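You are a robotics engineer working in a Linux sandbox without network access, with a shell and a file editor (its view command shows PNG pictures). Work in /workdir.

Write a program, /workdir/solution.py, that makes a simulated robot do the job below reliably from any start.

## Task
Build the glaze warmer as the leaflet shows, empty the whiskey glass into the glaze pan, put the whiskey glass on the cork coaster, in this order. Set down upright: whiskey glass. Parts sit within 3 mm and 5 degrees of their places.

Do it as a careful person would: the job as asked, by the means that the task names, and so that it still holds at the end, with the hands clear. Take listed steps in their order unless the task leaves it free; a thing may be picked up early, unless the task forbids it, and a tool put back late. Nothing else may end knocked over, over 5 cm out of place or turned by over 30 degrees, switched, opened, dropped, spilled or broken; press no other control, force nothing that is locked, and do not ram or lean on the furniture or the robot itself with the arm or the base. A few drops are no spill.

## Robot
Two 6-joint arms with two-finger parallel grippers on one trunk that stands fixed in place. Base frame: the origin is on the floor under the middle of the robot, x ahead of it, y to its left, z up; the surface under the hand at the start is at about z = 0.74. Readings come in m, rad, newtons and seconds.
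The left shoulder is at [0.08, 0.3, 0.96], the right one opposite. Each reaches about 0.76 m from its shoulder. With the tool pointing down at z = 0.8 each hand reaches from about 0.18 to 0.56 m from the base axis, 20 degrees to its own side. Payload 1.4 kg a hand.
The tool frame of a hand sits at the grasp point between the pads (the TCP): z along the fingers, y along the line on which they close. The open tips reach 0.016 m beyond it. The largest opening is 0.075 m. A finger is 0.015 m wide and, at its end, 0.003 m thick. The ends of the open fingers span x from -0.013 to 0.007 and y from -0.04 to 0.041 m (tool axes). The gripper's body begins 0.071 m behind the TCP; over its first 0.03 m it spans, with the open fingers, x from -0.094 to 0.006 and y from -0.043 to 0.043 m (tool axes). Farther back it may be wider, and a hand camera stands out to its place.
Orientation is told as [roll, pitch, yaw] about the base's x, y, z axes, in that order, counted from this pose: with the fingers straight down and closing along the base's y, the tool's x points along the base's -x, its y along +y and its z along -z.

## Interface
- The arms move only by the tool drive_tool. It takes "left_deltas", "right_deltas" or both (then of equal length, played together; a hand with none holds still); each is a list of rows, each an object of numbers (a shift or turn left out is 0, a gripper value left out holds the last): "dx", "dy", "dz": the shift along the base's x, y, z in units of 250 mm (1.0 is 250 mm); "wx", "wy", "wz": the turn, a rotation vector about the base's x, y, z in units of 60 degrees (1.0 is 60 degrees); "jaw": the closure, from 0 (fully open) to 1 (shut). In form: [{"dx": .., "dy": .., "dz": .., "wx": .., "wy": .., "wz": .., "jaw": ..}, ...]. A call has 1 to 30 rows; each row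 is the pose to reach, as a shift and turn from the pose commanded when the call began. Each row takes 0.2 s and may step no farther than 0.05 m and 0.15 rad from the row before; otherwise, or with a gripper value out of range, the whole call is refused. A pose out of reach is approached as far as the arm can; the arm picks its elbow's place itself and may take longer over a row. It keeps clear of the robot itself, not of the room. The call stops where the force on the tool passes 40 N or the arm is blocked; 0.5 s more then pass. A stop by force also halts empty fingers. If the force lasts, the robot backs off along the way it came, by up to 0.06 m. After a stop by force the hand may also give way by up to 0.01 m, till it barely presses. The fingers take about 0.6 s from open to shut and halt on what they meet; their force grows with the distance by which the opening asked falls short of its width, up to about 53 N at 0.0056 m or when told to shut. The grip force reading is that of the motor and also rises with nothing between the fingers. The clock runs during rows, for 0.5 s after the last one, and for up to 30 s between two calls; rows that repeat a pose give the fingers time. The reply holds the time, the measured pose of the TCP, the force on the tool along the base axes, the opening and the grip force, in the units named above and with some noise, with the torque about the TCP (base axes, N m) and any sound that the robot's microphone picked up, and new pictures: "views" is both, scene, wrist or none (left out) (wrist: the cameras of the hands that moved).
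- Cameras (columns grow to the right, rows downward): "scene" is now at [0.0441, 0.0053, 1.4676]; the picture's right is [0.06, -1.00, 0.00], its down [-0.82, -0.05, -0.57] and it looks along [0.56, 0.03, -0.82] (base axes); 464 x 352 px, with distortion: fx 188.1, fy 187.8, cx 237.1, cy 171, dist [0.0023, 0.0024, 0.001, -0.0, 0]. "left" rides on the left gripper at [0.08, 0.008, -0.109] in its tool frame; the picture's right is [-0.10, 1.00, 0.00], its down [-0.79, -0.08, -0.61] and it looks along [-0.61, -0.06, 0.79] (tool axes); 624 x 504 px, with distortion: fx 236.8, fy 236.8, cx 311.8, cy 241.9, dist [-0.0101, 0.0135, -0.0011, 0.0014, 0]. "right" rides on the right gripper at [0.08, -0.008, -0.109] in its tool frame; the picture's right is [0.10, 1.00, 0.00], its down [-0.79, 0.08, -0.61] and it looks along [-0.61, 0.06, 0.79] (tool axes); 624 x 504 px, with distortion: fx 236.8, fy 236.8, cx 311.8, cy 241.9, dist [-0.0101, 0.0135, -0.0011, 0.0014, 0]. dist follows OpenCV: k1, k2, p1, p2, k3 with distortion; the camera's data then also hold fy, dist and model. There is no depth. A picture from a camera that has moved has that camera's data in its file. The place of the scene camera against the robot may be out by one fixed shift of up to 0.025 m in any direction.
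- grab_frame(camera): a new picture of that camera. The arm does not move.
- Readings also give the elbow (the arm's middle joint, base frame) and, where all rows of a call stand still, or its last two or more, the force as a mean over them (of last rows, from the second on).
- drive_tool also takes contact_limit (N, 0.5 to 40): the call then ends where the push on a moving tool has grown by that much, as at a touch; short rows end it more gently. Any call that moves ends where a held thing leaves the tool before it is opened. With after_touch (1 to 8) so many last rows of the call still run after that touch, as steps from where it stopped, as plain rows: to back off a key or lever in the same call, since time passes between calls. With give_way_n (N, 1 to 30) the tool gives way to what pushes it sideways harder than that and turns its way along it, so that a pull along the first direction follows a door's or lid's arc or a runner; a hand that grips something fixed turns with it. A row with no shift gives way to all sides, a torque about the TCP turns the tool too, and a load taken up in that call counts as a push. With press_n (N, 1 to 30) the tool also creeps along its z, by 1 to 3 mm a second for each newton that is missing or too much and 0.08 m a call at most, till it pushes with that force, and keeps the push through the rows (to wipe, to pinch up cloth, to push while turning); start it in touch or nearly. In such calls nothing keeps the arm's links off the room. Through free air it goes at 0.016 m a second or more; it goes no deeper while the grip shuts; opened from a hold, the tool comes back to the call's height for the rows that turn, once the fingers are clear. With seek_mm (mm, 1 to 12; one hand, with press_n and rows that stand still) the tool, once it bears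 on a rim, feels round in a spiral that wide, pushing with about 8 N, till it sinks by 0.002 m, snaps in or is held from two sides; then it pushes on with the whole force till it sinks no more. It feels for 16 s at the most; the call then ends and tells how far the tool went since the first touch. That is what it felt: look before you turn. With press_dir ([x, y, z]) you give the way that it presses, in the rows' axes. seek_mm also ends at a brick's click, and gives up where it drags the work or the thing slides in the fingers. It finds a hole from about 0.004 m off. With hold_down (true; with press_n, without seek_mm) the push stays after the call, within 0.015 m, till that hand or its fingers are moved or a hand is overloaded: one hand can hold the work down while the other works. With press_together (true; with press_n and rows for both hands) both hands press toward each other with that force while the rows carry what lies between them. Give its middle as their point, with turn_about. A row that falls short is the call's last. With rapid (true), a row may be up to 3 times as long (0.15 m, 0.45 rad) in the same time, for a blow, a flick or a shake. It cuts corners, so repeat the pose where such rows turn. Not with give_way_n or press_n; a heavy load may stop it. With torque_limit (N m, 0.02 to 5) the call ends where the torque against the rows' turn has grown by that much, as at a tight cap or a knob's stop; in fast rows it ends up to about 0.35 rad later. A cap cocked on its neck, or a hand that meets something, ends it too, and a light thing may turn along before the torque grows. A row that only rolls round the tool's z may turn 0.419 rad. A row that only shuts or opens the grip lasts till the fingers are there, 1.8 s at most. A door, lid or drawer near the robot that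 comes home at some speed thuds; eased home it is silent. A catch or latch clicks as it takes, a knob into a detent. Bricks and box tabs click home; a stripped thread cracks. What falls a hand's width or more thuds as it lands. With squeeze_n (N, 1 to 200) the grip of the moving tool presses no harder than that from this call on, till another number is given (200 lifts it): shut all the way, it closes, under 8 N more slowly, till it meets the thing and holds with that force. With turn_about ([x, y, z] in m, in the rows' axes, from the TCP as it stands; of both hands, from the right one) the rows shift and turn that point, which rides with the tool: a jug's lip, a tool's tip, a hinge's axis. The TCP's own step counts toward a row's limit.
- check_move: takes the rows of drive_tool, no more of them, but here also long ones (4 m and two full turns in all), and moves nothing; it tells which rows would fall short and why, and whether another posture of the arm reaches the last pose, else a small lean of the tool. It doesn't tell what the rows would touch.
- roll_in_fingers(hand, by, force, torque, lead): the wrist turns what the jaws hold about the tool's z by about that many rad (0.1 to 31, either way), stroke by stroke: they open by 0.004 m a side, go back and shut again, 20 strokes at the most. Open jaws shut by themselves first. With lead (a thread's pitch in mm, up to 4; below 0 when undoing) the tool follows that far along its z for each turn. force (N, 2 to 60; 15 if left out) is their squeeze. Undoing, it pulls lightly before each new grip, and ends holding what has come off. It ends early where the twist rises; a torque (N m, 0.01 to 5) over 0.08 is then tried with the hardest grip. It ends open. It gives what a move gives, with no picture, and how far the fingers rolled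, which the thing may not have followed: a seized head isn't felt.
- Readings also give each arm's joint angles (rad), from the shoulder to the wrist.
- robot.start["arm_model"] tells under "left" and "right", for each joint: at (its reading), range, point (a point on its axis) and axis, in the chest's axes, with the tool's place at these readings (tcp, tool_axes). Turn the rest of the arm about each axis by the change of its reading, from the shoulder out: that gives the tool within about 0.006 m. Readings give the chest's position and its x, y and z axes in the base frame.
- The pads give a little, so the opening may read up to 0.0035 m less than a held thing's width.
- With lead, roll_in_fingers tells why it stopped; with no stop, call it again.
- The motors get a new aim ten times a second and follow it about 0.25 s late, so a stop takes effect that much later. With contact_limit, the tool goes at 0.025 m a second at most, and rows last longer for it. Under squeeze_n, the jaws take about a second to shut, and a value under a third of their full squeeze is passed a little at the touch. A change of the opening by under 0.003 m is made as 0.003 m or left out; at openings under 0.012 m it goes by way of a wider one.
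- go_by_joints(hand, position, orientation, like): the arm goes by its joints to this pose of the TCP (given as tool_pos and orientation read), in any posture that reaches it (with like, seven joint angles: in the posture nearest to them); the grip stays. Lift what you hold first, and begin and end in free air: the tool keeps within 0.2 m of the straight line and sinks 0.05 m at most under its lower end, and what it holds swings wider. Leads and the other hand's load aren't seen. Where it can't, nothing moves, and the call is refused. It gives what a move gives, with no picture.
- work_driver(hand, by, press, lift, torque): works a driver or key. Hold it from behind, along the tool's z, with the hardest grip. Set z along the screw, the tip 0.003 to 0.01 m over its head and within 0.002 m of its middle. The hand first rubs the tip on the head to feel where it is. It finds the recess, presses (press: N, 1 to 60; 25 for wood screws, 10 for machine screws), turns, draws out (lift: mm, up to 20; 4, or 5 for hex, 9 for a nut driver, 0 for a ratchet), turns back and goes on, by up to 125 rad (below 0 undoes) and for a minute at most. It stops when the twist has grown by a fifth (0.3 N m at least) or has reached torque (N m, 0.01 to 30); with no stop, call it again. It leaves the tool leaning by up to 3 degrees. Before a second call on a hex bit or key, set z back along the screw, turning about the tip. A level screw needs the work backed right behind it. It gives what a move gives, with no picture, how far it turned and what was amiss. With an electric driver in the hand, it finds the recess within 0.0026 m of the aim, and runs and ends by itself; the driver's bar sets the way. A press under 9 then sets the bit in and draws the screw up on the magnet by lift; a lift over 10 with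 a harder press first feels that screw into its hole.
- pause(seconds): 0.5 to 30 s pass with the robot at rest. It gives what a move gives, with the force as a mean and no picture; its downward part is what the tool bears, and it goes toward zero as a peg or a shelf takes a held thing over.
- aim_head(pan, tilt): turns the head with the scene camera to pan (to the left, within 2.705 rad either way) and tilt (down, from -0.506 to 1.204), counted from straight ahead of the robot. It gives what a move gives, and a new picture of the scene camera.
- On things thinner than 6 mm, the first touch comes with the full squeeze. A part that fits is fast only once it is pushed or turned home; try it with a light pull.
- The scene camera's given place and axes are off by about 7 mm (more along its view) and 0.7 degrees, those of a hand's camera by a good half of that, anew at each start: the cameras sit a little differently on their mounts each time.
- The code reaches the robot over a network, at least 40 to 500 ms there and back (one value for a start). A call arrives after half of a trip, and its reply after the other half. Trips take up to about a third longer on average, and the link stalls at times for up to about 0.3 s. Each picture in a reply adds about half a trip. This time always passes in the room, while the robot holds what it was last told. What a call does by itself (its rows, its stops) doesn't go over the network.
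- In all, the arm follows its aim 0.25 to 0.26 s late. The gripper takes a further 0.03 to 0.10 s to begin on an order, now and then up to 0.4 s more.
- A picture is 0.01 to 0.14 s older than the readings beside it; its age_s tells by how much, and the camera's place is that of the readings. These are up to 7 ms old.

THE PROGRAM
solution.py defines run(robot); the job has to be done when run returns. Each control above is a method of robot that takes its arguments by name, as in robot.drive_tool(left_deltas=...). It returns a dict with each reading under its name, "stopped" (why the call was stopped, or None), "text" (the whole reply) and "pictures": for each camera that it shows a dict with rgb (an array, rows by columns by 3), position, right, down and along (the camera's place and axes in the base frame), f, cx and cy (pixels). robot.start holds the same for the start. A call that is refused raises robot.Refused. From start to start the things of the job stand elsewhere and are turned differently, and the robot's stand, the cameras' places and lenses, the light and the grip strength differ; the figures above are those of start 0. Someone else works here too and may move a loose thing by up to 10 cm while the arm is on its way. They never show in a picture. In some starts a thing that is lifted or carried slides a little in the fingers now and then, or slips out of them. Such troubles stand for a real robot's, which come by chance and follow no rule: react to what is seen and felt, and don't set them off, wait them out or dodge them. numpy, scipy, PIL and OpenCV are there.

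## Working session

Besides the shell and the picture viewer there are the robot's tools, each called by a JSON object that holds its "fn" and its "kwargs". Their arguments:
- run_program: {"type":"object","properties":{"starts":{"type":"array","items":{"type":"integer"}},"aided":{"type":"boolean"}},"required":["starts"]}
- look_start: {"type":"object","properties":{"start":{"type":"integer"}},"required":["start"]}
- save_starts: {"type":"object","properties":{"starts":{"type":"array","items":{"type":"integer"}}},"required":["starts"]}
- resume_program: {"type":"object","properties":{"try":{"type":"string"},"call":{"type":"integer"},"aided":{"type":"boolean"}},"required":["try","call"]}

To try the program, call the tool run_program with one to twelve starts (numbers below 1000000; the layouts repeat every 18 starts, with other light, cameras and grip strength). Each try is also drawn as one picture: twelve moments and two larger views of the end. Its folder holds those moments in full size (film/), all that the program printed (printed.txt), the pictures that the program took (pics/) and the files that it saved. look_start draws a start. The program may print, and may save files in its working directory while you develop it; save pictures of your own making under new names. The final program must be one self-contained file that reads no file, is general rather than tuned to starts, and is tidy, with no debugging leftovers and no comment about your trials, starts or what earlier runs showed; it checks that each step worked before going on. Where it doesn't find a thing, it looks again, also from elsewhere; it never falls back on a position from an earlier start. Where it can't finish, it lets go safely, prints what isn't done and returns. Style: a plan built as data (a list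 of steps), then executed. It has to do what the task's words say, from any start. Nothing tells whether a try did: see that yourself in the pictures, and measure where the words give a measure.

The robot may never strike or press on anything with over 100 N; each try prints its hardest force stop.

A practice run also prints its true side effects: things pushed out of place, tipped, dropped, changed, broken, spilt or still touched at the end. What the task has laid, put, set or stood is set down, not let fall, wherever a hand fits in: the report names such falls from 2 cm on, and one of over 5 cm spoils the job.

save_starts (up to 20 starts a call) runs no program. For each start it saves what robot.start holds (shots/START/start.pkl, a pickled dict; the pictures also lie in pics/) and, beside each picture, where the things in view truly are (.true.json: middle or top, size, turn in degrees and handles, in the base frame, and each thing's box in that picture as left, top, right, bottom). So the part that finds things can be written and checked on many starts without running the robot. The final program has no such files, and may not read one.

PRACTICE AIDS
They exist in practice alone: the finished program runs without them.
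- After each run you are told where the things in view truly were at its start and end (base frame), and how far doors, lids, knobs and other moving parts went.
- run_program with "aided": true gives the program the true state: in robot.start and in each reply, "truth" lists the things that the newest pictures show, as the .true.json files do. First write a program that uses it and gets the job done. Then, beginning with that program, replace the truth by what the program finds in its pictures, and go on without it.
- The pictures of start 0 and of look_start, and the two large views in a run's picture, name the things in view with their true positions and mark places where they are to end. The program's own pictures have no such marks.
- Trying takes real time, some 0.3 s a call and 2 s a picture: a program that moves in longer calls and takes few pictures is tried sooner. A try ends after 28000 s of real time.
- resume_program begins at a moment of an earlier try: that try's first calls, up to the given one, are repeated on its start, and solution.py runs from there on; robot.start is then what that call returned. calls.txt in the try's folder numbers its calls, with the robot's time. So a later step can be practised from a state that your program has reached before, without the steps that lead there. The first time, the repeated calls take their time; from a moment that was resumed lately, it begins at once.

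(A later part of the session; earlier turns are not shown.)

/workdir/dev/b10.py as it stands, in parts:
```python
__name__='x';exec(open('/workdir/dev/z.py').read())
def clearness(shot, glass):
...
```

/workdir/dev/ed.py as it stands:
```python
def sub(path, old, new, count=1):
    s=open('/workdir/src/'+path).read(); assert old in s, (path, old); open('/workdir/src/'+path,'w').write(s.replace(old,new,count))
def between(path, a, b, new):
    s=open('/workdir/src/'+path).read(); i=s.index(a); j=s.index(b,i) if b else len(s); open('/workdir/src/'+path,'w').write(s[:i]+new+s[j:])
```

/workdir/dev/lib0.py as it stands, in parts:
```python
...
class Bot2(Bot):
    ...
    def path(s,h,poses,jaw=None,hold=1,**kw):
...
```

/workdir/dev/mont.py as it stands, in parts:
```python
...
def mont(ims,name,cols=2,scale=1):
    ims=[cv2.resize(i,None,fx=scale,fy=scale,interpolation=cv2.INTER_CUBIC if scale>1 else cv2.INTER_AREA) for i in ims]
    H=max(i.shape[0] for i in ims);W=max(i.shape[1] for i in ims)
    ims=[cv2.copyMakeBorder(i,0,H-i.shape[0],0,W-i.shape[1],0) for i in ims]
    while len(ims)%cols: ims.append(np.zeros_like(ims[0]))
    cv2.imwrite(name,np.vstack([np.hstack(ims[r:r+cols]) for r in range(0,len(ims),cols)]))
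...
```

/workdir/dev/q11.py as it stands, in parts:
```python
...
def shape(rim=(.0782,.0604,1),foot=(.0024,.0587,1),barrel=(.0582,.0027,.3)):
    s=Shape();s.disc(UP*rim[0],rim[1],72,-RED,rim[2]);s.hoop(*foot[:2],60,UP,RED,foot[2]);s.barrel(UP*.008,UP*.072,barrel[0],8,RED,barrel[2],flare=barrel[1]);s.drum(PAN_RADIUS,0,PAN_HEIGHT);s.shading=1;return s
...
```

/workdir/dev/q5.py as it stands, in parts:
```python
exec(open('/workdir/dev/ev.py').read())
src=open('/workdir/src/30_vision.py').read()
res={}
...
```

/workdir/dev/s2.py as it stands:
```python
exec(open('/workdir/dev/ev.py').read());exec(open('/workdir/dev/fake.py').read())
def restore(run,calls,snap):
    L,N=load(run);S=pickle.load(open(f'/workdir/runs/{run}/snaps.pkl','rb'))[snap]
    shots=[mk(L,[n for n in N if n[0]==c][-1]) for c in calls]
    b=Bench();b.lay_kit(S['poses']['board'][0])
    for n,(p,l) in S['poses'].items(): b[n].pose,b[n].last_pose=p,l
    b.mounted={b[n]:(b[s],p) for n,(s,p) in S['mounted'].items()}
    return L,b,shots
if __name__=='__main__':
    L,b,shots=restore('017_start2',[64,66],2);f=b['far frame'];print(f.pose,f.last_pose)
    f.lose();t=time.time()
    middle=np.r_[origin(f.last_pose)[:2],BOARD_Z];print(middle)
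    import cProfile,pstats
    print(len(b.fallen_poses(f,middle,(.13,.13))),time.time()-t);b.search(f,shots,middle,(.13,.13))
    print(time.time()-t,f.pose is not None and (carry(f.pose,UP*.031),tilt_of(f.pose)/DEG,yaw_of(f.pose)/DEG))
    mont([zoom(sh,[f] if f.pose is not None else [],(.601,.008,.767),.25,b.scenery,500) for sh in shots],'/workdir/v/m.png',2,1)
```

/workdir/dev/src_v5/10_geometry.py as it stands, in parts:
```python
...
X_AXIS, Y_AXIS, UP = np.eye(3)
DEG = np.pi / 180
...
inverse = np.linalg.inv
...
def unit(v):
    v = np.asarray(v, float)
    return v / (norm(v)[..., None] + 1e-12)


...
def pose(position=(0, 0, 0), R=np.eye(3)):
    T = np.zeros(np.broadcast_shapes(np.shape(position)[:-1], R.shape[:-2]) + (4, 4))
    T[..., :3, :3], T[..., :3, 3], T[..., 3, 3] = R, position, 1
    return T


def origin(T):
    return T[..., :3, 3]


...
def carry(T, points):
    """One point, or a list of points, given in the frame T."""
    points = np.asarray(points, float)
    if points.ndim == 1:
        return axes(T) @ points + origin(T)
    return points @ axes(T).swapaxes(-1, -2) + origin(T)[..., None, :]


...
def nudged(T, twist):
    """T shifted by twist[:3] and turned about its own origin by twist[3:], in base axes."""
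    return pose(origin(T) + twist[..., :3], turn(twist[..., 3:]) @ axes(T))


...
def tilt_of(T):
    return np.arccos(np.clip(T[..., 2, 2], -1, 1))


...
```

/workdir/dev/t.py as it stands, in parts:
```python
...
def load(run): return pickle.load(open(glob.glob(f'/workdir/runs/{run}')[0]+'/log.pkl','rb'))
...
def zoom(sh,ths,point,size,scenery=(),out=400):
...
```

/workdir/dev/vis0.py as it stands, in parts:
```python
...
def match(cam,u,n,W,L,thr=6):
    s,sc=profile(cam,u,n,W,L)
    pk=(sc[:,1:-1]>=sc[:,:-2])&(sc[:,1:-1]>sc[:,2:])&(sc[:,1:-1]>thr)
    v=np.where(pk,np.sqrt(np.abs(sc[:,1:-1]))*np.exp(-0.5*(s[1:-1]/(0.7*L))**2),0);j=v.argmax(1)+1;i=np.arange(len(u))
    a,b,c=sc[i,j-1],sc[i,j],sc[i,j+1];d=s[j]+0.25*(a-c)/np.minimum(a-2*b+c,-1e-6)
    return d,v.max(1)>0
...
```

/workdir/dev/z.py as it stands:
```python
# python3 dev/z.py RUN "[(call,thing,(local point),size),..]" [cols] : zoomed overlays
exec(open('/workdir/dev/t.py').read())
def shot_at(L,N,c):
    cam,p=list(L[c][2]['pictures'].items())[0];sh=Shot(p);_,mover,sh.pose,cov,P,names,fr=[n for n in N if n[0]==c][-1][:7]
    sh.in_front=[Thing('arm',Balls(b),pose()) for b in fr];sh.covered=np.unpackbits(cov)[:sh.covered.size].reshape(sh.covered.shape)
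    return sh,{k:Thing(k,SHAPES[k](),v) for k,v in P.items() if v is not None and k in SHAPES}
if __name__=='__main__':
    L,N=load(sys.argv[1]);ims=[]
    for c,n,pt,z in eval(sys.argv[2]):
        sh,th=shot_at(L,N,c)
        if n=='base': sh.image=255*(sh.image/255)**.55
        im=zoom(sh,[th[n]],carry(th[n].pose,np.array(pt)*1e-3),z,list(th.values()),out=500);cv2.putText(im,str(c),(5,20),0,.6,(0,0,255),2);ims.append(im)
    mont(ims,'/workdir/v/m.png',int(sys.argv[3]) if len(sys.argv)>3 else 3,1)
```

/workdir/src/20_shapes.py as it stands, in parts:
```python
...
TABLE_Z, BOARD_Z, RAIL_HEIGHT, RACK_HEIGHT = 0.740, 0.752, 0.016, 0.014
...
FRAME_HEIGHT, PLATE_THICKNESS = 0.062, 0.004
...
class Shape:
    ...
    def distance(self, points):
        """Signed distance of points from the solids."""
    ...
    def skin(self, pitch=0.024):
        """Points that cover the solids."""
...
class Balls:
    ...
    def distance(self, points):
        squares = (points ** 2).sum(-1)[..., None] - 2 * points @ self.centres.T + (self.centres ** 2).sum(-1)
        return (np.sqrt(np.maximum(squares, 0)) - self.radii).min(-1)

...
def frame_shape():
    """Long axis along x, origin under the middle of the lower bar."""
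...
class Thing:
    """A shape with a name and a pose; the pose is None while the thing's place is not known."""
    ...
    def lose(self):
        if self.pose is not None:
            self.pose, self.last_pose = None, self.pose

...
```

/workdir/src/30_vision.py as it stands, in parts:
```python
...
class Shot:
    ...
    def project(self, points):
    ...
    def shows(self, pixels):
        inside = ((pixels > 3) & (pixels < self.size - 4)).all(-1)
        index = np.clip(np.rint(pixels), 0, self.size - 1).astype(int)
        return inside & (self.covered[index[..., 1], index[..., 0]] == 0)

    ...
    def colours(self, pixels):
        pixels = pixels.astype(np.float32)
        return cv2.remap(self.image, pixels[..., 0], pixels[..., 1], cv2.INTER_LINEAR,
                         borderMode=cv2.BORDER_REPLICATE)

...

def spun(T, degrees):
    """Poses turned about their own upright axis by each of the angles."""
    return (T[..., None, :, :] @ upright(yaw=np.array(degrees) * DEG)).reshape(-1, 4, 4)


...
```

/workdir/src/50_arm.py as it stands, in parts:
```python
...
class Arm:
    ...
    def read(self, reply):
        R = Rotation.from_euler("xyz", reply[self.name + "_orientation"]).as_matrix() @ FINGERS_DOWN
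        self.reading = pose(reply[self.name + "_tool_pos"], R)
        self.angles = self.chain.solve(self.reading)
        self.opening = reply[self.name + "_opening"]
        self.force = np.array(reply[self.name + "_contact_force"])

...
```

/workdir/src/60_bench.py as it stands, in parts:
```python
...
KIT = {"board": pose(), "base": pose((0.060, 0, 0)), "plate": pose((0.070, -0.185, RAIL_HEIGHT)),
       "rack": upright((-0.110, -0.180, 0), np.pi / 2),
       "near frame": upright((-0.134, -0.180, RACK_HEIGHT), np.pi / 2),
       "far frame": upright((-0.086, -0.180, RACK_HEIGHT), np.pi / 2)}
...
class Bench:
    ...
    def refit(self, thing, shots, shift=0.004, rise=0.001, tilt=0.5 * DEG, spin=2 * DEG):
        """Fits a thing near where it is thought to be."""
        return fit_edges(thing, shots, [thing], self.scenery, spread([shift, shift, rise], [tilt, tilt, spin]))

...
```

View /workdir/v/m.png

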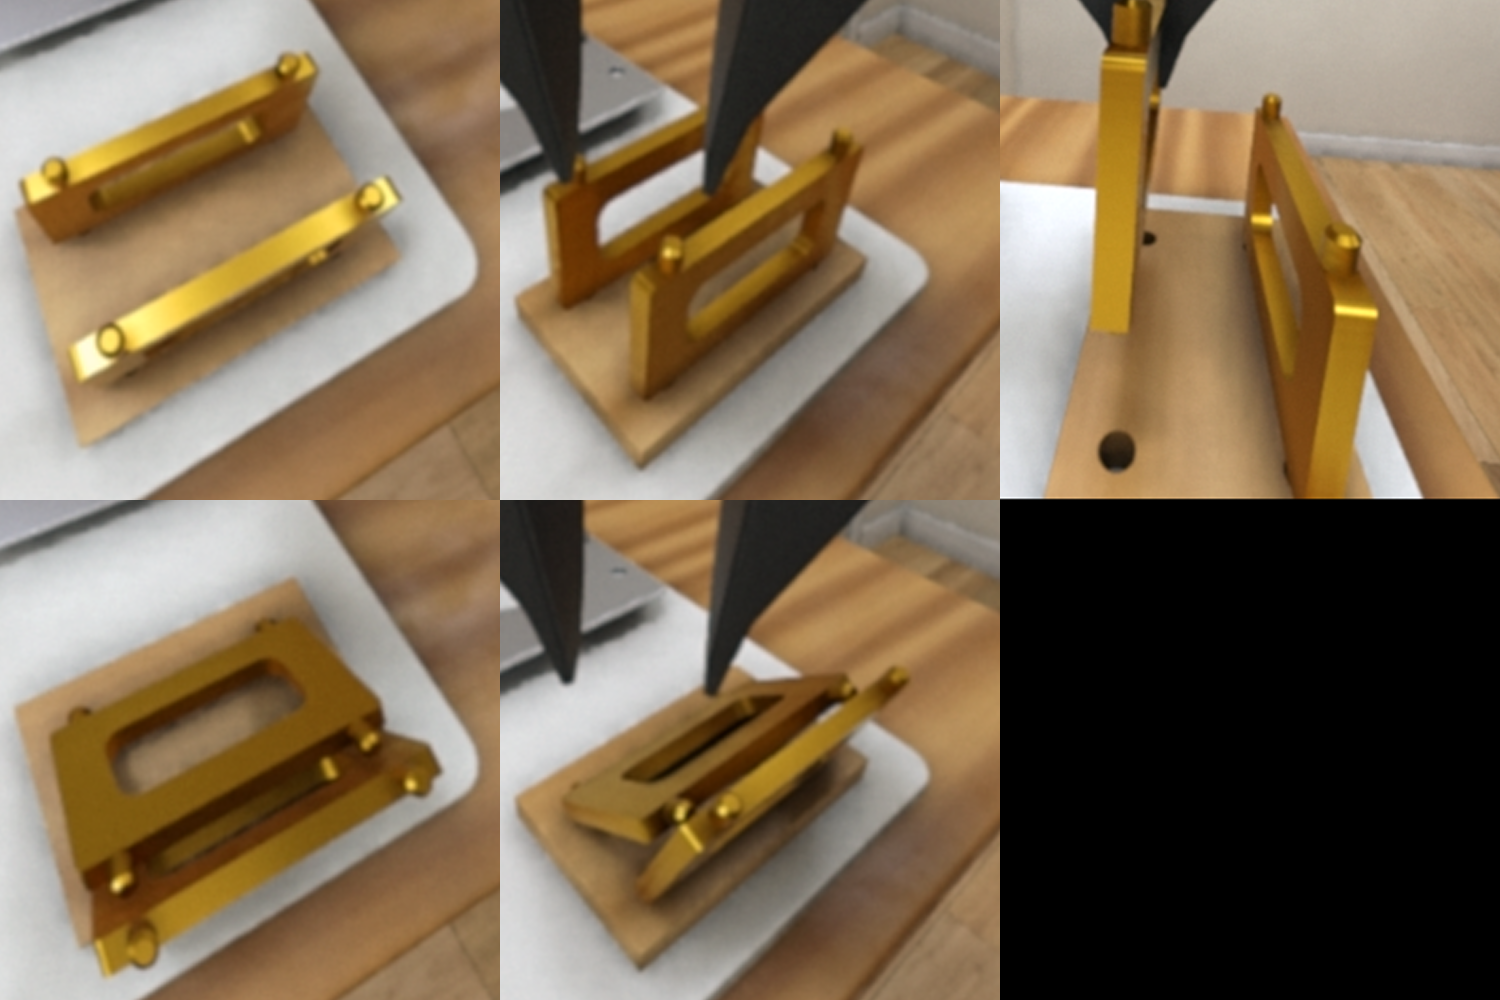

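```bash
cd /workdir; export OMP_NUM_THREADS=1; cat > dev/r2.py <<'E'
import glob,pickle,os,re,sys,numpy as np
tot=0
for d in sorted(glob.glob('/workdir/runs/'+sys.argv[1])):
    if not os.path.exists(d+'/dbg.txt'): continue
    t=open(d+'/dbg.txt').read().split('\n');steps=sum('=====' in l for l in t);tot+=1
    step='';out=[]
    L=None
    for i,l in enumerate(t):
        if '=====' in l: step=l.split('=====')[1].split(' t ')[0][-28:]
        if 'TROUBLE' in l and ('left the tool' in l or 'not properly' in l):
            L=L or pickle.load(open(d+'/log.pkl','rb'))[0];c=int(re.match(r'\[(\d+)',l).group(1))
            hand='right' if 'right' in l else 'left'
            g=max(k for k in range(c) if 'squeeze_n' in L[k][1])
            hand='right' if 'right_deltas' in L[g][1] else 'left'
            dp=np.array(L[c][2][hand+'_tool_pos'])-L[g][2][hand+'_tool_pos']
            out.append('%s: call %d dt %.1f dp %s %s'%(step,c,L[c][2]['time_s']-L[g][2]['time_s'],np.round(dp*1e3).astype(int),'NP' if 'properly' in l else ''))
    print(os.path.basename(d),steps,'; '.join(out))
E
python3 dev/r2.py "01[4-9]*"
```

```text
014_start1 6 
014_start11 6  into the recess of the base: call 26 dt 6.4 dp [ 3 -2 88] 
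014_start5 6 
014_start6 6 
015_start0 7 
015_start10 7 
015_start16 2 side frame in the left holes: call 56 dt 5.6 dp [ 2  0 55] 
015_start9 7 
016_start16 7 op plate on the frames' pegs: call 128 dt 6.0 dp [ 8  2 90] 
016_start2 2 
016_start3 7 ide frame in the right holes: call 98 dt 5.3 dp [ 4  0 56] 
016_start7 7 ide frame in the right holes: call 92 dt 8.5 dp [  7   2 157] 
017_start12 7 
017_start13 7 
017_start14 7 
017_start15 7 
017_start17 7 
017_start2 2 side frame in the left holes: call 60 dt 13.2 dp [176 211  79] 
017_start4 7 side frame in the left holes: call 80 dt 5.0 dp [ 2 -2 44] 
017_start8 7 
018_start72 8 
018_start73 8 
018_start75 8 
018_start77 8 
018_start78 8 
018_start79 8 
018_start80 5 
018_start84 8 
019_start72 1 
019_start73 2 side frame in the left holes: call 57 dt 5.3 dp [ 4  1 52] ; side frame in the left holes: call 76 dt 8.4 dp [  7   1 132] 
019_start75 1 
019_start76 1 
019_start77 2 
019_start78 1 
019_start80 8 
019_start83 4 
```

```bash
cd /workdir; export OMP_NUM_THREADS=1 OPENBLAS_NUM_THREADS=1; sed -n '/INJECT/,$p' runs/019_start72/dbg.txt | cut -c1-150 | head -48; python3 - <<'E'
import pickle,numpy as np
np.set_printoptions(precision=3,suppress=True)
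S=pickle.load(open('/workdir/runs/019_start72/snaps.pkl','rb'))
for s in S[:3]: print(s['call'],{n:(None if p is None else p[:3,3]) for n,(p,l) in s['poses'].items() if n in('far frame','can','glass','pan','coaster')})
E
```

```text
[28] INJECT drop at [ 0.4285 -0.0662  0.8769]
[29] fingers left 0.0297 0.0 [ 0.3 -0.1 -0.6]
[31] fingers left 0.0000 40.8 [-0.4 -0.7 -1.2]
[31] TROUBLE dropped on purpose
[32] fingers left 0.0300 0.0 [ 1.2 -1.  -0.4]
[36]   fit [36] camera share 0.98 of 204 (0.9 -1.9 -1.1 mm, -0.2 -0.0 -0.1 deg) sd (0.5 0.6 0.3 mm, 0.1 0.1 0.1 deg)
[38]   fit [38] camera share 0.98 of 225 (0.4 1.3 -0.6 mm, -0.0 0.2 -0.0 deg) sd (0.5 0.7 0.6 mm, 0.1 0.1 0.1 deg)
[38]   fit [36, 38] far frame share 0.60 of 176 (-0.2 -0.5 0.3 mm, -0.1 0.2 0.1 deg) sd (0.2 0.3 0.3 mm, 0.4 0.2 0.2 deg)
[38]   fit [36, 38] far frame share 0.21 of 172 (12.3 -0.8 -1.8 mm, 0.2 5.6 -0.1 deg) sd (0.3 2.5 0.9 mm, 2.6 0.4 0.4 deg)
[38]   fit [36, 38] far frame share 0.60 of 176 (-0.2 -0.5 0.3 mm, 0.1 15.2 0.1 deg) sd (0.2 0.3 0.3 mm, 0.4 0.2 0.2 deg)
[38]   fit [36, 38] far frame share 0.24 of 190 (13.0 -5.3 -2.8 mm, -1.4 -10.5 0.3 deg) sd (0.2 1.1 0.8 mm, 1.3 0.6 0.5 deg)
[38]   fit [36, 38] far frame share 0.60 of 175 (-0.2 -0.3 0.3 mm, -0.2 -14.7 -0.0 deg) sd (0.2 0.3 0.3 mm, 0.4 0.2 0.2 deg)
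[38]   fit [36, 38] far frame share 0.17 of 169 (2.0 2.7 -0.7 mm, -1.4 0.4 -0.4 deg) sd (0.7 2.0 1.1 mm, 1.6 0.8 0.5 deg)
[38]   fit [36, 38] far frame share 0.19 of 109 (1.1 0.7 -0.4 mm, 0.2 -1.3 -0.1 deg) sd (0.4 1.1 0.9 mm, 1.3 1.6 0.5 deg)
[38]   fit [36, 38] far frame share 0.15 of 162 (-12.0 12.5 -1.5 mm, -2.9 -1.7 1.4 deg) sd (0.7 0.8 0.6 mm, 0.8 0.9 0.4 deg)
[38]   fit [36, 38] far frame share 0.41 of 124 (-12.8 1.6 1.9 mm, -0.2 -17.5 0.0 deg) sd (0.2 0.9 0.4 mm, 0.7 0.3 0.3 deg)
[38]   fit [36, 38] far frame share 0.14 of 191 (-0.4 -2.3 2.7 mm, 0.2 -12.1 -0.0 deg) sd (0.7 1.9 1.1 mm, 1.4 0.8 0.6 deg)
[38]   fit [36, 38] far frame share 0.26 of 134 (-1.1 1.3 1.4 mm, -2.2 -2.5 -0.6 deg) sd (2.1 2.0 1.5 mm, 1.7 1.1 2.2 deg)
[38]   fit [36, 38] far frame share 0.27 of 167 (-1.8 -1.0 1.2 mm, -0.4 -0.7 -0.6 deg) sd (1.3 1.8 1.0 mm, 1.3 0.7 1.7 deg)
[38]   fit [36, 38] far frame share 0.33 of 157 (-2.2 1.3 2.3 mm, -1.4 -3.4 0.3 deg) sd (1.1 2.3 0.9 mm, 1.4 0.5 2.2 deg)
[38]   fit [36, 38] far frame share 0.33 of 156 (-0.3 0.7 0.2 mm, -0.0 -0.1 -0.1 deg) sd (1.0 2.1 0.9 mm, 1.2 0.5 1.7 deg)
[38]   fit [36, 38] far frame share 0.25 of 140 (-1.6 2.1 1.1 mm, 0.8 -3.0 1.5 deg) sd (1.8 2.0 1.4 mm, 2.2 0.9 2.7 deg)
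[38]   fit [36, 38] far frame share 0.25 of 143 (-0.7 1.4 0.6 mm, -0.0 -0.2 0.3 deg) sd (1.6 1.5 1.2 mm, 1.5 0.8 1.8 deg)
[38]   fit [36, 38] far frame share 0.24 of 136 (2.4 -1.0 0.0 mm, -2.1 1.4 2.1 deg) sd (2.6 1.8 2.0 mm, 2.1 0.7 2.7 deg)
[38]   fit [36, 38] far frame share 0.24 of 138 (1.0 -0.9 -0.7 mm, 0.2 0.2 0.1 deg) sd (2.5 1.6 1.8 mm, 1.5 0.6 1.9 deg)
[38]   fit [36, 38] far frame share 0.20 of 178 (-1.2 -1.7 0.4 mm, -2.0 4.7 0.1 deg) sd (2.5 1.7 1.9 mm, 2.1 0.7 2.8 deg)
[38]   fit [36, 38] far frame share 0.20 of 183 (-0.3 -0.6 0.1 mm, -0.1 -0.1 0.0 deg) sd (2.0 1.6 1.5 mm, 1.4 0.6 1.9 deg)
[38]   fit [36, 38] far frame share 0.35 of 107 (-1.1 -0.2 -0.2 mm, 1.0 -0.8 0.2 deg) sd (3.0 3.0 1.8 mm, 2.2 0.6 3.2 deg)
[38]   fit [36, 38] far frame share 0.35 of 108 (-0.6 -0.2 0.3 mm, 0.1 -0.0 0.2 deg) sd (2.6 2.8 1.5 mm, 1.5 0.6 2.1 deg)
[38]   fit [36, 38] far frame share 0.31 of 176 (9.4 1.3 -0.6 mm, -2.1 -3.5 -0.2 deg) sd (1.2 2.2 0.9 mm, 1.7 0.6 2.5 deg)
[38]   fit [36, 38] far frame share 0.31 of 169 (1.2 -0.6 -0.8 mm, -0.1 0.3 -0.5 deg) sd (1.1 1.7 0.9 mm, 1.3 0.6 1.9 deg)
[38]   fit [36, 38] far frame share 0.34 of 152 (9.6 -0.3 -0.6 mm, -1.5 -3.6 0.7 deg) sd (1.3 2.5 1.0 mm, 1.7 0.6 2.8 deg)
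[38]   fit [36, 38] far frame share 0.33 of 152 (1.3 -0.6 -0.9 mm, 0.2 0.2 -0.3 deg) sd (1.0 2.4 0.9 mm, 1.3 0.5 1.9 deg)
[38] search far frame None
[38]    truth side frame [0.308, -0.165, 0.797] 0.0 0 [0.757, 0.837]
[38]    truth side frame [0.362, 0.056, 0.756] -21.0 90 [0.752, 0.76]
[41]   fit [41] camera share 0.97 of 215 (-0.0 0.5 0.1 mm, -0.2 -0.2 0.1 deg) sd (0.6 0.8 0.4 mm, 0.1 0.1 0.1 deg)
[43]   fit [43] camera share 0.97 of 191 (0.3 -0.0 0.1 mm, 0.0 0.1 -0.1 deg) sd (0.6 1.0 0.7 mm, 0.1 0.1 0.1 deg)
[45]   fit [45] camera share 0.99 of 196 (-2.1 -1.6 0.1 mm, -0.0 -0.1 -0.2 deg) sd (0.4 0.6 0.4 mm, 0.1 0.1 0.1 deg)
[48]   fit [48] camera share 0.95 of 217 (-0.6 -0.0 -0.1 mm, 0.2 -0.3 -0.1 deg) sd (0.7 0.8 0.7 mm, 0.1 0.1 0.1 deg)
[50]   fit [50] camera share 0.94 of 210 (0.0 1.4 0.1 mm, -0.0 -0.1 0.2 deg) sd (1.0 0.5 0.6 mm, 0.1 0.1 0.1 deg)
[50] search far frame None
[50]    truth side frame [0.308, -0.165, 0.797] 0.0 0 [0.757, 0.837]
[50]    truth side frame [0.362, 0.056, 0.756] -21.0 90 [0.752, 0.76]
[52]   fit [52] camera share 0.99 of 251 (-0.1 -0.4 0.1 mm, -0.0 0.0 -0.1 deg) sd (0.6 0.7 0.5 mm, 0.1 0.1 0.1 deg)
[55]   fit [55] camera share 1.00 of 210 (0.2 0.7 0.3 mm, -0.1 -0.1 0.1 deg) sd (0.6 0.7 0.5 mm, 0.1 0.1 0.1 deg)
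[57]   fit [57] camera share 0.96 of 200 (0.3 -0.1 0.3 mm, -0.2 -0.0 0.0 deg) sd (0.7 0.9 0.9 mm, 0.1 0.1 0.1 deg)
[57] search far frame None
2 {'far frame': array([ 0.345, -0.174,  0.766]), 'can': None, 'pan': None, 'glass': None, 'coaster': None}
31 {'far frame': array([ 0.433, -0.071,  0.881]), 'can': array([ 0.353, -0.015,  0.753]), 'pan': array([0.474, 0.278, 0.754]), 'glass': array([0.297, 0.119, 0.752]), 'coaster': array([0.29 , 0.275, 0.753])}
57 {'far frame': None, 'can': array([ 0.353, -0.015,  0.753]), 'pan': array([0.474, 0.278, 0.754]), 'glass': array([0.297, 0.119, 0.752]), 'coaster': array([0.29 , 0.275, 0.753])}
```

```bash
cd /workdir; export OMP_NUM_THREADS=1 OPENBLAS_NUM_THREADS=1; grep -v "  fit" runs/019_start77/dbg.txt | sed -n '/INJECT/,$p' | cut -c1-150 | head -12; grep "camera" runs/019_start77/dbg.txt | tail -3 | cut -c1-40;  grep -v "  fit" runs/019_start83/dbg.txt | sed -n '/INJECT/,$p' | cut -c1-150 | head -12; cat > dev/r1.py <<'E'
__name__='x';exec(open('/workdir/dev/z.py').read())
ims=[]
for run,calls,pt,size in eval(sys.argv[1]):
    L,N=load(run)
    for c in calls:
        if c<0: c=sorted({n[0] for n in N})[c]
        sh,th=shot_at(L,N,c)
        im=zoom(sh,[],np.array(pt),size,out=400);cv2.putText(im,run[4:]+' %d'%c,(5,20),0,.6,(0,0,255),2);ims.append(im)
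mont(ims,'/workdir/v/m.png',4,1)
E
python3 dev/r1.py "[('019_start72',[36,38],(.362,.04,.76),.26),('019_start77',[-2,-1],(.54,.054,.77),.26),('017_start2',[64,66],(.601,.008,.767),.26),('019_start83',[-4,-1],(.5,-.085,.8),.26)]"
```

```text
[58] INJECT drop at [0.541  0.0209 0.809 ]
[59] fingers right 0.0297 0.1 [ 0.8  0.  -0.3]
[61] fingers right 0.0000 43.0 [-0.7 -0.7 -0.5]
[61] TROUBLE dropped on purpose
[62] fingers right 0.0300 0.1 [ 0.7  1.  -0.1]
[68] search far frame (array([ 0.6192, -0.0591,  0.786 ]), 144, 119)
[68]    truth side frame [0.358, -0.215, 0.797] 0.0 0 [0.757, 0.837]
[68]    truth side frame [0.54, 0.054, 0.768] 90.0 108 [0.751, 0.785]
[68] TROUBLE no hand can take the far frame where it has to go
[68] TROUBLE no hand can take the far frame where it has to go
[68] TROUBLE no hand can take the far frame where it has to go
[68] TROUBLE no hand can take the far frame where it has to go
[66]   fit [66] camera share 0.73 of 173
[66]   fit [66] camera share 0.74 of 173
[68]   fit [68] camera share 0.78 of 174
[136] INJECT drop at [ 0.5182 -0.1135  0.8938]
[137] fingers right 0.0598 0.1 [ 0.8 -0.2 -0.4]
[139] fingers right 0.0000 40.7 [0.  0.5 0.1]
[139] TROUBLE dropped on purpose
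[140] fingers right 0.0601 0.1 [-0.6  0.3  0.1]
[145] search plate None
[145]    truth top plate [0.494, -0.09, 0.818] -90.0 23 [0.782, 0.854]
[157] search plate None
[157]    truth top plate [0.494, -0.09, 0.818] -90.0 23 [0.782, 0.854]
[164] search plate None
[164]    truth top plate [0.494, -0.09, 0.818] -90.0 23 [0.782, 0.854]
[164] TROUBLE not found: plate
```

View /workdir/v/m.png

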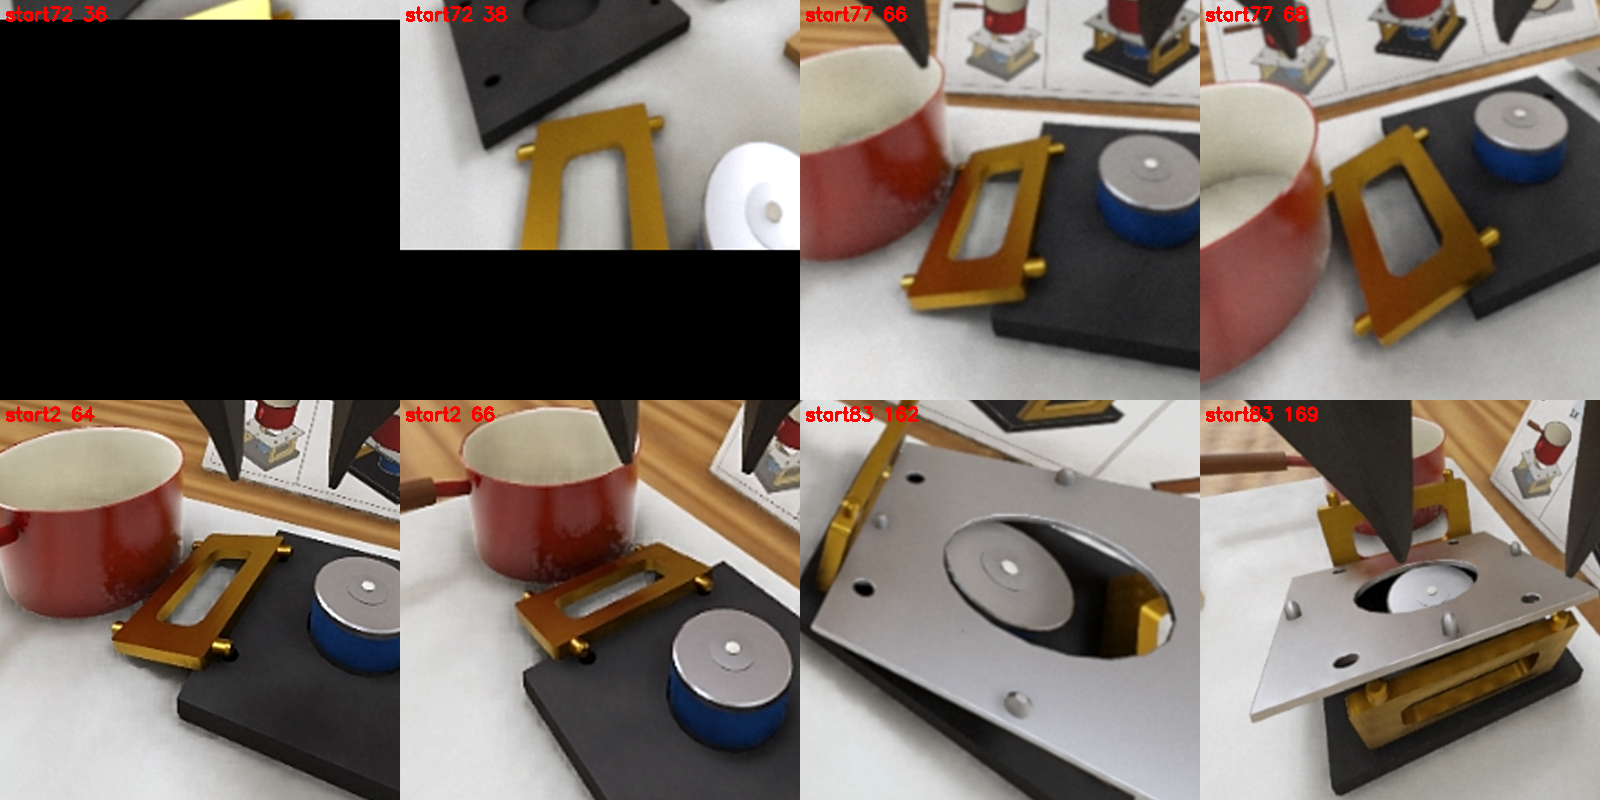

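```bash
cd /workdir; export OMP_NUM_THREADS=1 OPENBLAS_NUM_THREADS=1; cat > dev/r3.py <<'E'
__name__='x';exec(open('/workdir/dev/z.py').read())
ims=[]
for run,c in [('019_start72',43),('019_start73',80),('019_start77',66),('017_start2',64),('019_start76',None),('019_start78',None),('018_start79',None),('018_start84',None),('017_start13',None),('017_start15',None)]:
    L,N=load(run)
    if c is None: c=sorted({n[0] for n in N})[1]
    sh,th=shot_at(L,N,c);im=sh.image
    g=(im[...,1]-im[...,2])/(im[...,1]+im[...,2]+15)
    m=np.clip(g/0.8,0,1);m=cv2.applyColorMap((m*255).astype(np.uint8),cv2.COLORMAP_JET)
    ims+=[cv2.resize(x[::-1,::-1],None,fx=.62,fy=.62,interpolation=cv2.INTER_AREA) for x in (np.clip(im,0,255).astype(np.uint8)[:,:,::-1],m)]
mont(ims,'/workdir/v/m.png',4,1)
E
python3 dev/r3.py
```

```text
(no output)
```

View /workdir/v/m.png

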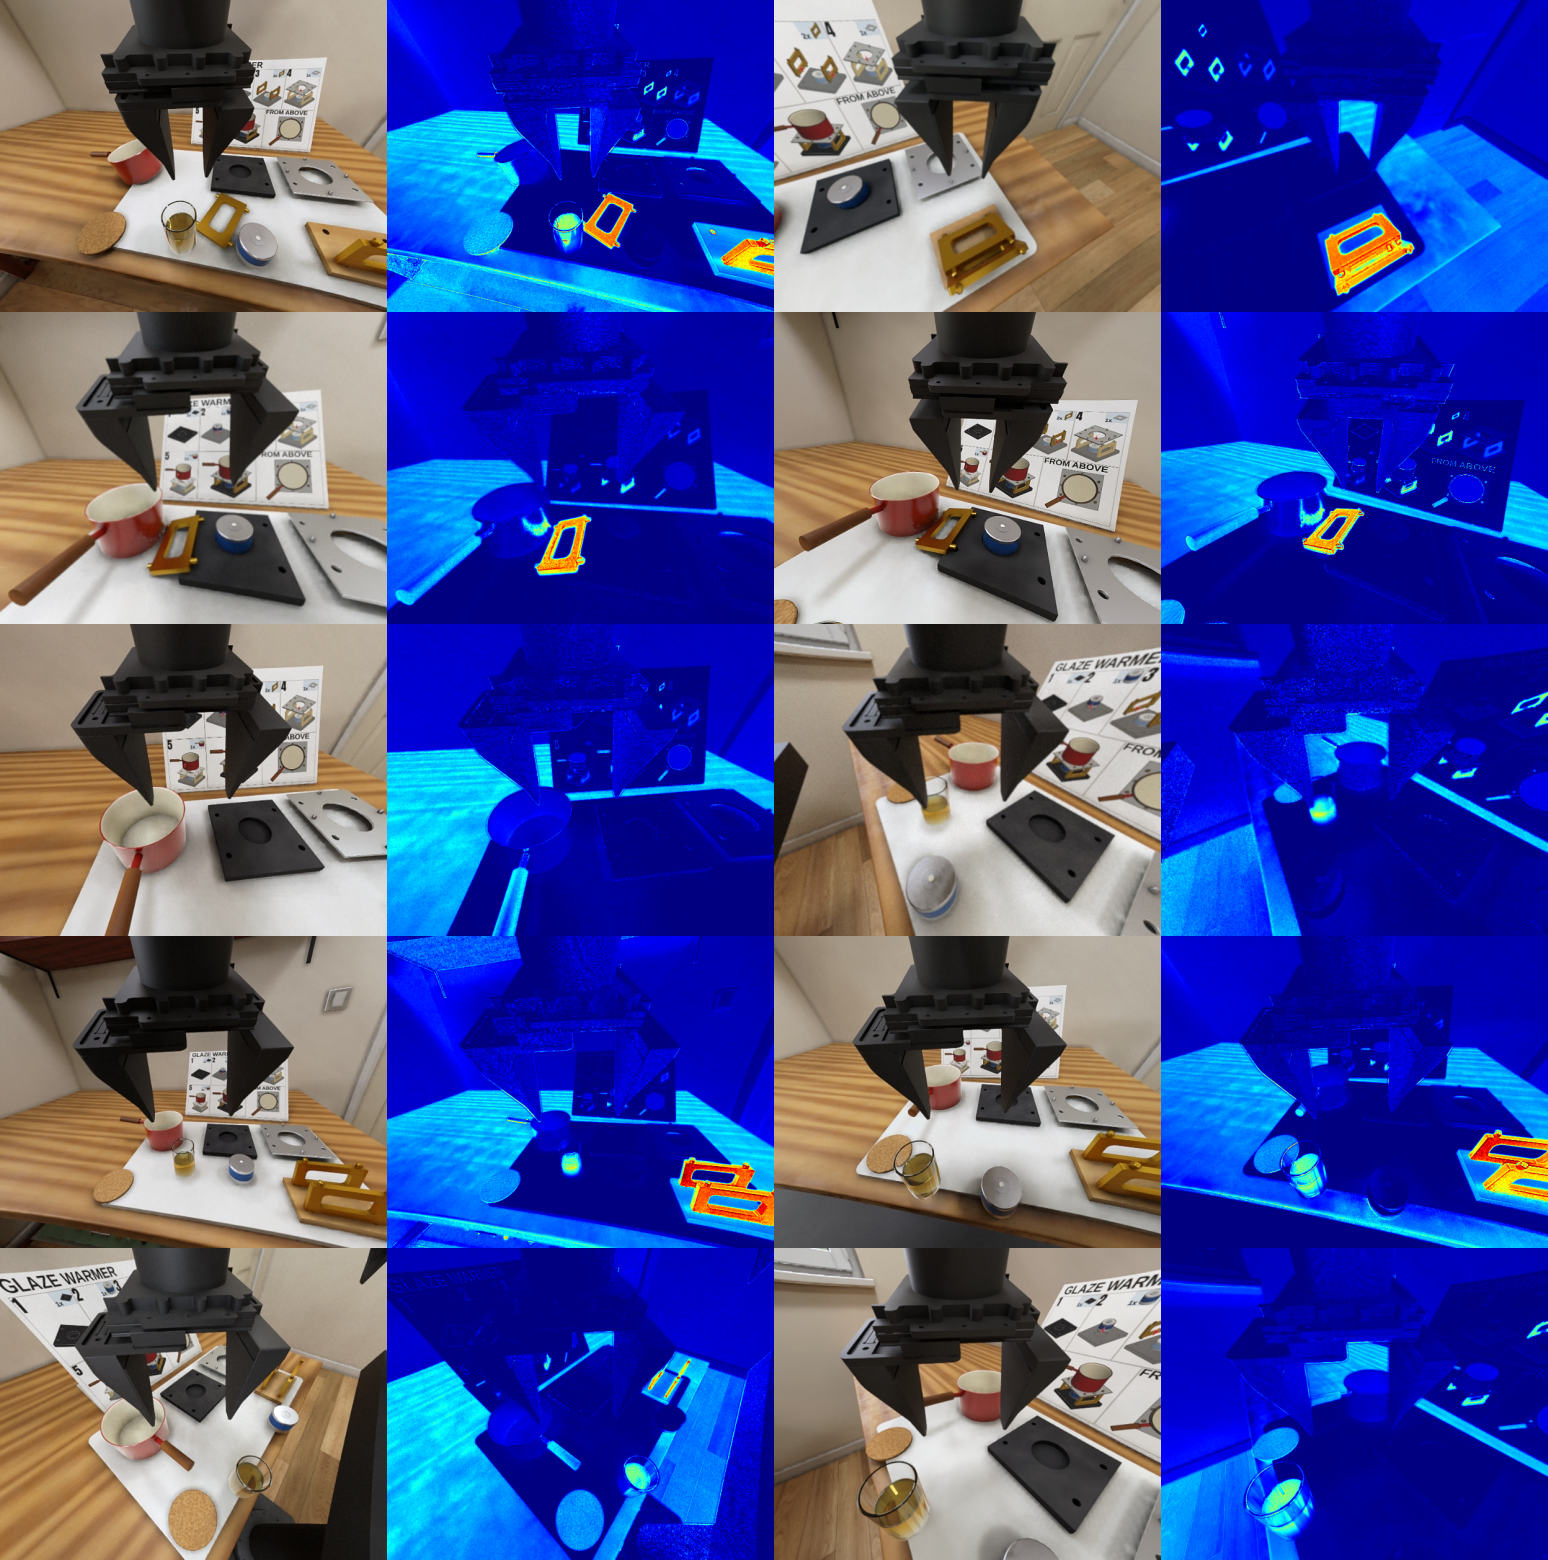

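```bash
cd /workdir; export OMP_NUM_THREADS=1 OPENBLAS_NUM_THREADS=1; cp -r src dev/src_v6; cat > dev/r4.py <<'E'
__name__='x';exec(open('/workdir/dev/z.py').read())
rng=np.random.default_rng(0);core=rng.uniform((-.054,-.004,0),(.054,.004,.062),(600,3));core=core[frame_shape().distance(core)<-.003]
for d in sorted(glob.glob('/workdir/runs/01[78]*')):
    run=os.path.basename(d) if 'os' in globals() else d.split('/')[-1];L,N=load(run);F=[];T=[]
    for c in sorted({n[0] for n in N})[:8]:
        sh,th=shot_at(L,N,c)
        pts=np.vstack([carry(th[n].pose,core) for n in('near frame','far frame')]);px=sh.project(pts);px=px[sh.shows(px)]
        if len(px): F.append(sh.colours(px[None])[0])
        pts=carry(th['board'].pose,np.c_[rng.uniform(-.17,.17,300),rng.choice([-1,1],300)*rng.uniform(.3,.4,300),np.full(300,-.012)]);px=sh.project(pts);px=px[sh.shows(px)]
        if len(px): T.append(sh.colours(px[None])[0])
    F,T=np.vstack(F),np.vstack(T)
    g=lambda c:(c[:,1]-c[:,2])/(c[:,1]+c[:,2]+15);h=lambda c:2*c[:,1]-c[:,0]-c[:,2]
    low=F[g(F)<.43]
    print(run,'frame g',np.percentile(g(F),[3,10,50]).round(2),'table g',np.percentile(g(T),[50,90,97]).round(2),'h',np.percentile(h(T),[50,97]).round(),'low: n %.2f'%(len(low)/len(F)),np.median(low,0).round() if len(low) else '')
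E
python3 dev/r4.py
```

```text
017_start12 frame g [0.25 0.32 0.52] table g [0.2  0.27 0.51] h [ 5. 36.] low: n 0.27 [163. 124.  61.]
017_start13 frame g [-0.27  0.03  0.57] table g [0.24 0.28 0.57] h [ 5. 20.] low: n 0.20 [118.  87. 112.]
017_start14 frame g [-0.28  0.22  0.51] table g [0.19 0.26 0.53] h [ 1. 19.] low: n 0.30 [126.  89.  57.]
017_start15 frame g [-0.31 -0.28  0.54] table g [0.22 0.26 0.3 ] h [ 2. 21.] low: n 0.24 [116.  87. 133.]
017_start17 frame g [-0.24 -0.19  0.52] table g [0.2  0.24 0.33] h [ 4. 21.] low: n 0.34 [141. 104. 102.]
017_start2 frame g [0.36 0.42 0.58] table g [0.24 0.62 0.68] h [ 5. 18.] low: n 0.11 [160. 114.  48.]
017_start4 frame g [0.19 0.27 0.53] table g [0.22 0.26 0.28] h [ 5. 18.] low: n 0.28 [175. 141.  67.]
017_start8 frame g [-0.3   0.02  0.52] table g [0.22 0.28 0.61] h [ 4. 17.] low: n 0.34 [141.  95.  88.]
018_start72 frame g [0.21 0.34 0.59] table g [0.24 0.29 0.36] h [ 5. 19.] low: n 0.16 [247. 223. 101.]
018_start73 frame g [0.32 0.39 0.54] table g [0.23 0.62 0.65] h [ 6. 20.] low: n 0.20 [131.  96.  42.]
018_start75 frame g [-0.29  0.07  0.52] table g [0.19 0.33 0.6 ] h [ 2. 30.] low: n 0.30 [122.  84.  70.]
018_start77 frame g [0.11 0.32 0.53] table g [0.2  0.24 0.28] h [ 4. 22.] low: n 0.26 [171. 129.  55.]
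018_start78 frame g [0.36 0.43 0.57] table g [0.22 0.27 0.3 ] h [ 4. 21.] low: n 0.10 [195. 166.  72.]
018_start79 frame g [0.25 0.35 0.57] table g [0.22 0.28 0.57] h [ 3. 20.] low: n 0.20 [190. 159.  66.]
018_start80 frame g [-0.24  0.06  0.55] table g [0.22 0.28 0.56] h [ 6. 26.] low: n 0.26 [126.  90.  73.]
018_start84 frame g [0.18 0.33 0.53] table g [0.2  0.24 0.49] h [ 7. 31.] low: n 0.25 [174. 130.  60.]
```

```bash
cd /workdir; export OMP_NUM_THREADS=1 OPENBLAS_NUM_THREADS=1; python3 - <<'E'
exec(open('/workdir/dev/ed.py').read())
sub('src/30_vision.py','''def spun(T, degrees):''','''def brass_map(shot, known):
    """Where a picture shows brass (1) or not (-1); 0 where it cannot tell, or shows known brass parts."""
    _, green, blue = np.moveaxis(shot.image, -1, 0)
    brass = np.clip(((green - blue) / (np.minimum(green + blue, 250) + 15) - 0.38) / 0.07, -1, 1)
    blind = shot.covered.copy()
    for thing in known:
        pixels = shot.project(carry(thing.pose, thing.shape.skin(0.002)))
        column, row = np.rint(pixels[shot.shows(pixels)]).astype(int).T
        blind[row, column] = 1
    return brass * (1 - cv2.dilate(blind, np.ones((5, 5), np.uint8)))


def brass_poses(shots, frame, known, middle, half, count):
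    """The few poses within a box in which a side frame covers the most brass, and the least else, in the pictures."""
    chance, maps = np.random.default_rng(0), [brass_map(shot, known) for shot in shots]
    core = chance.uniform((-0.054, -0.002, 0), (0.054, 0.002, FRAME_HEIGHT), (100, 3))
    core = core[frame.shape.distance(core) < -0.0015]

    def brass_at(points, blur):
        for shot, brass in zip(shots, maps):
            pixels = np.clip(shot.project(points) + 1.5, 0, shot.size + 1).astype(int)
            yield shot, np.pad(cv2.GaussianBlur(brass, (0, 0), blur), 1)[pixels[..., 1], pixels[..., 0]]

    def cover(poses, blur):
        total = 0
        for shot, brass in brass_at(carry(poses, core), blur):
            facing = np.abs((poses[..., :3, 1] * unit(shot.eye - origin(poses))).sum(-1))
            total += (facing + 0.5 * np.sqrt(1 - facing ** 2)) * (brass.mean(-1) + 0.3 * np.abs(brass).mean(-1))
        return total

    points = middle + chance.uniform(-1, 1, (int(np.prod(half) * 2e8), 3)) * half
    points = points[np.argsort(-sum(brass for _, brass in brass_at(points, 1.5)))[:3000]]
    R = Rotation.from_quat(chance.normal(size=(60000, 4))).as_matrix()
    poses = pose(chance.choice(points, len(R)), R) @ pose(-chance.choice(core, len(R)))
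    centre, scores = pose(core.mean(0)), cover(poses, 4)
    for stage, width in enumerate(np.geomspace(1, 0.15, 12)):
        poses = poses[np.argsort(-scores)[:600 - 40 * stage]]
        steps = chance.normal(0, width * np.repeat([0.006, 0.15], 3), (16, len(poses), 6))
        tries = np.concatenate([poses[None], nudged(poses @ centre, steps) @ inverse(centre)])
        scores = cover(tries, 1 + 3 * width)
        poses, scores = tries[scores.argmax(0), np.arange(len(poses))], scores.max(0)
    found = []
    for _ in range(count):
        found.append(poses[scores.argmax()])
        scores[Thing("", frame.shape, found[-1]).distance(carry(poses, core)).max(1) < 0.003] = -np.inf
    return found


def spun(T, degrees):''')
E
cat > dev/r5.py <<'E'
__name__='x';exec(open('/workdir/dev/s2.py').read())
def tr(L,c): return [(o['centre'],o['yaw'],o['tilt']) for o in L[c][2]['truth'] if 'frame' in o['name']]
def desc(P): return '%s tilt %.0f'%(carry(P,UP*.031).round(3),tilt_of(P)/DEG)
CASES=[('019_start73',[80,82],-1,True),('019_start73',[61,63],-1,False),('019_start77',[66,68],2,False),('017_start2',[64,66],2,False),('019_start72',[41,43,45,48,50],1,False),('019_start72',[36,38],1,False)]
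if sys.argv[1:]==['a']:
  for run,calls,snap,both in CASES:
    L,b,shots=restore(run,calls,snap);f=b['far frame'];f.lose();print(run,tr(L,calls[-1]))
    if run=='019_start73': b['near frame'].pose=None if both else b['board'].pose@KIT['near frame']
    big=len(calls)>2;middle=carry(b['board'].pose,(-.03,.03,.05)) if big else np.r_[origin(f.last_pose)[:2],BOARD_Z+.05]
    t=time.time();P=brass_poses(shots,f,[] if both else [b['near frame']],middle,np.array([.24,.36,.06] if big else [.15,.15,.06]),5);t=time.time()-t
    for f.pose in P:
        d=desc(f.pose);fit=b.refit(f,shots,.003,.003,4*DEG,4*DEG);print('  %.1fs'%t,d,'->',desc(f.pose),'%.2f of %.0f'%(fit.share,fit.in_view))
E
python3 dev/r5.py a
```

```text
019_start73 [([0.397, -0.315, 0.797], 0.0, 19), ([0.429, -0.314, 0.79], 0.0, 51)]Traceback (most recent call last):
  File "<stdin>", line 2, in <module>
  File "<string>", line 2, in sub
FileNotFoundError: [Errno 2] No such file or directory: '/workdir/src/src/30_vision.py'
Traceback (most recent call last):
  File "/workdir/dev/r5.py", line 10, in <module>
    t=time.time();P=brass_poses(shots,f,[] if both else [b['near frame']],middle,np.array([.24,.36,.06] if big else [.15,.15,.06]),5);t=time.time()-t
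                    ^^^^^^^^^^^
NameError: name 'brass_poses' is not defined
```

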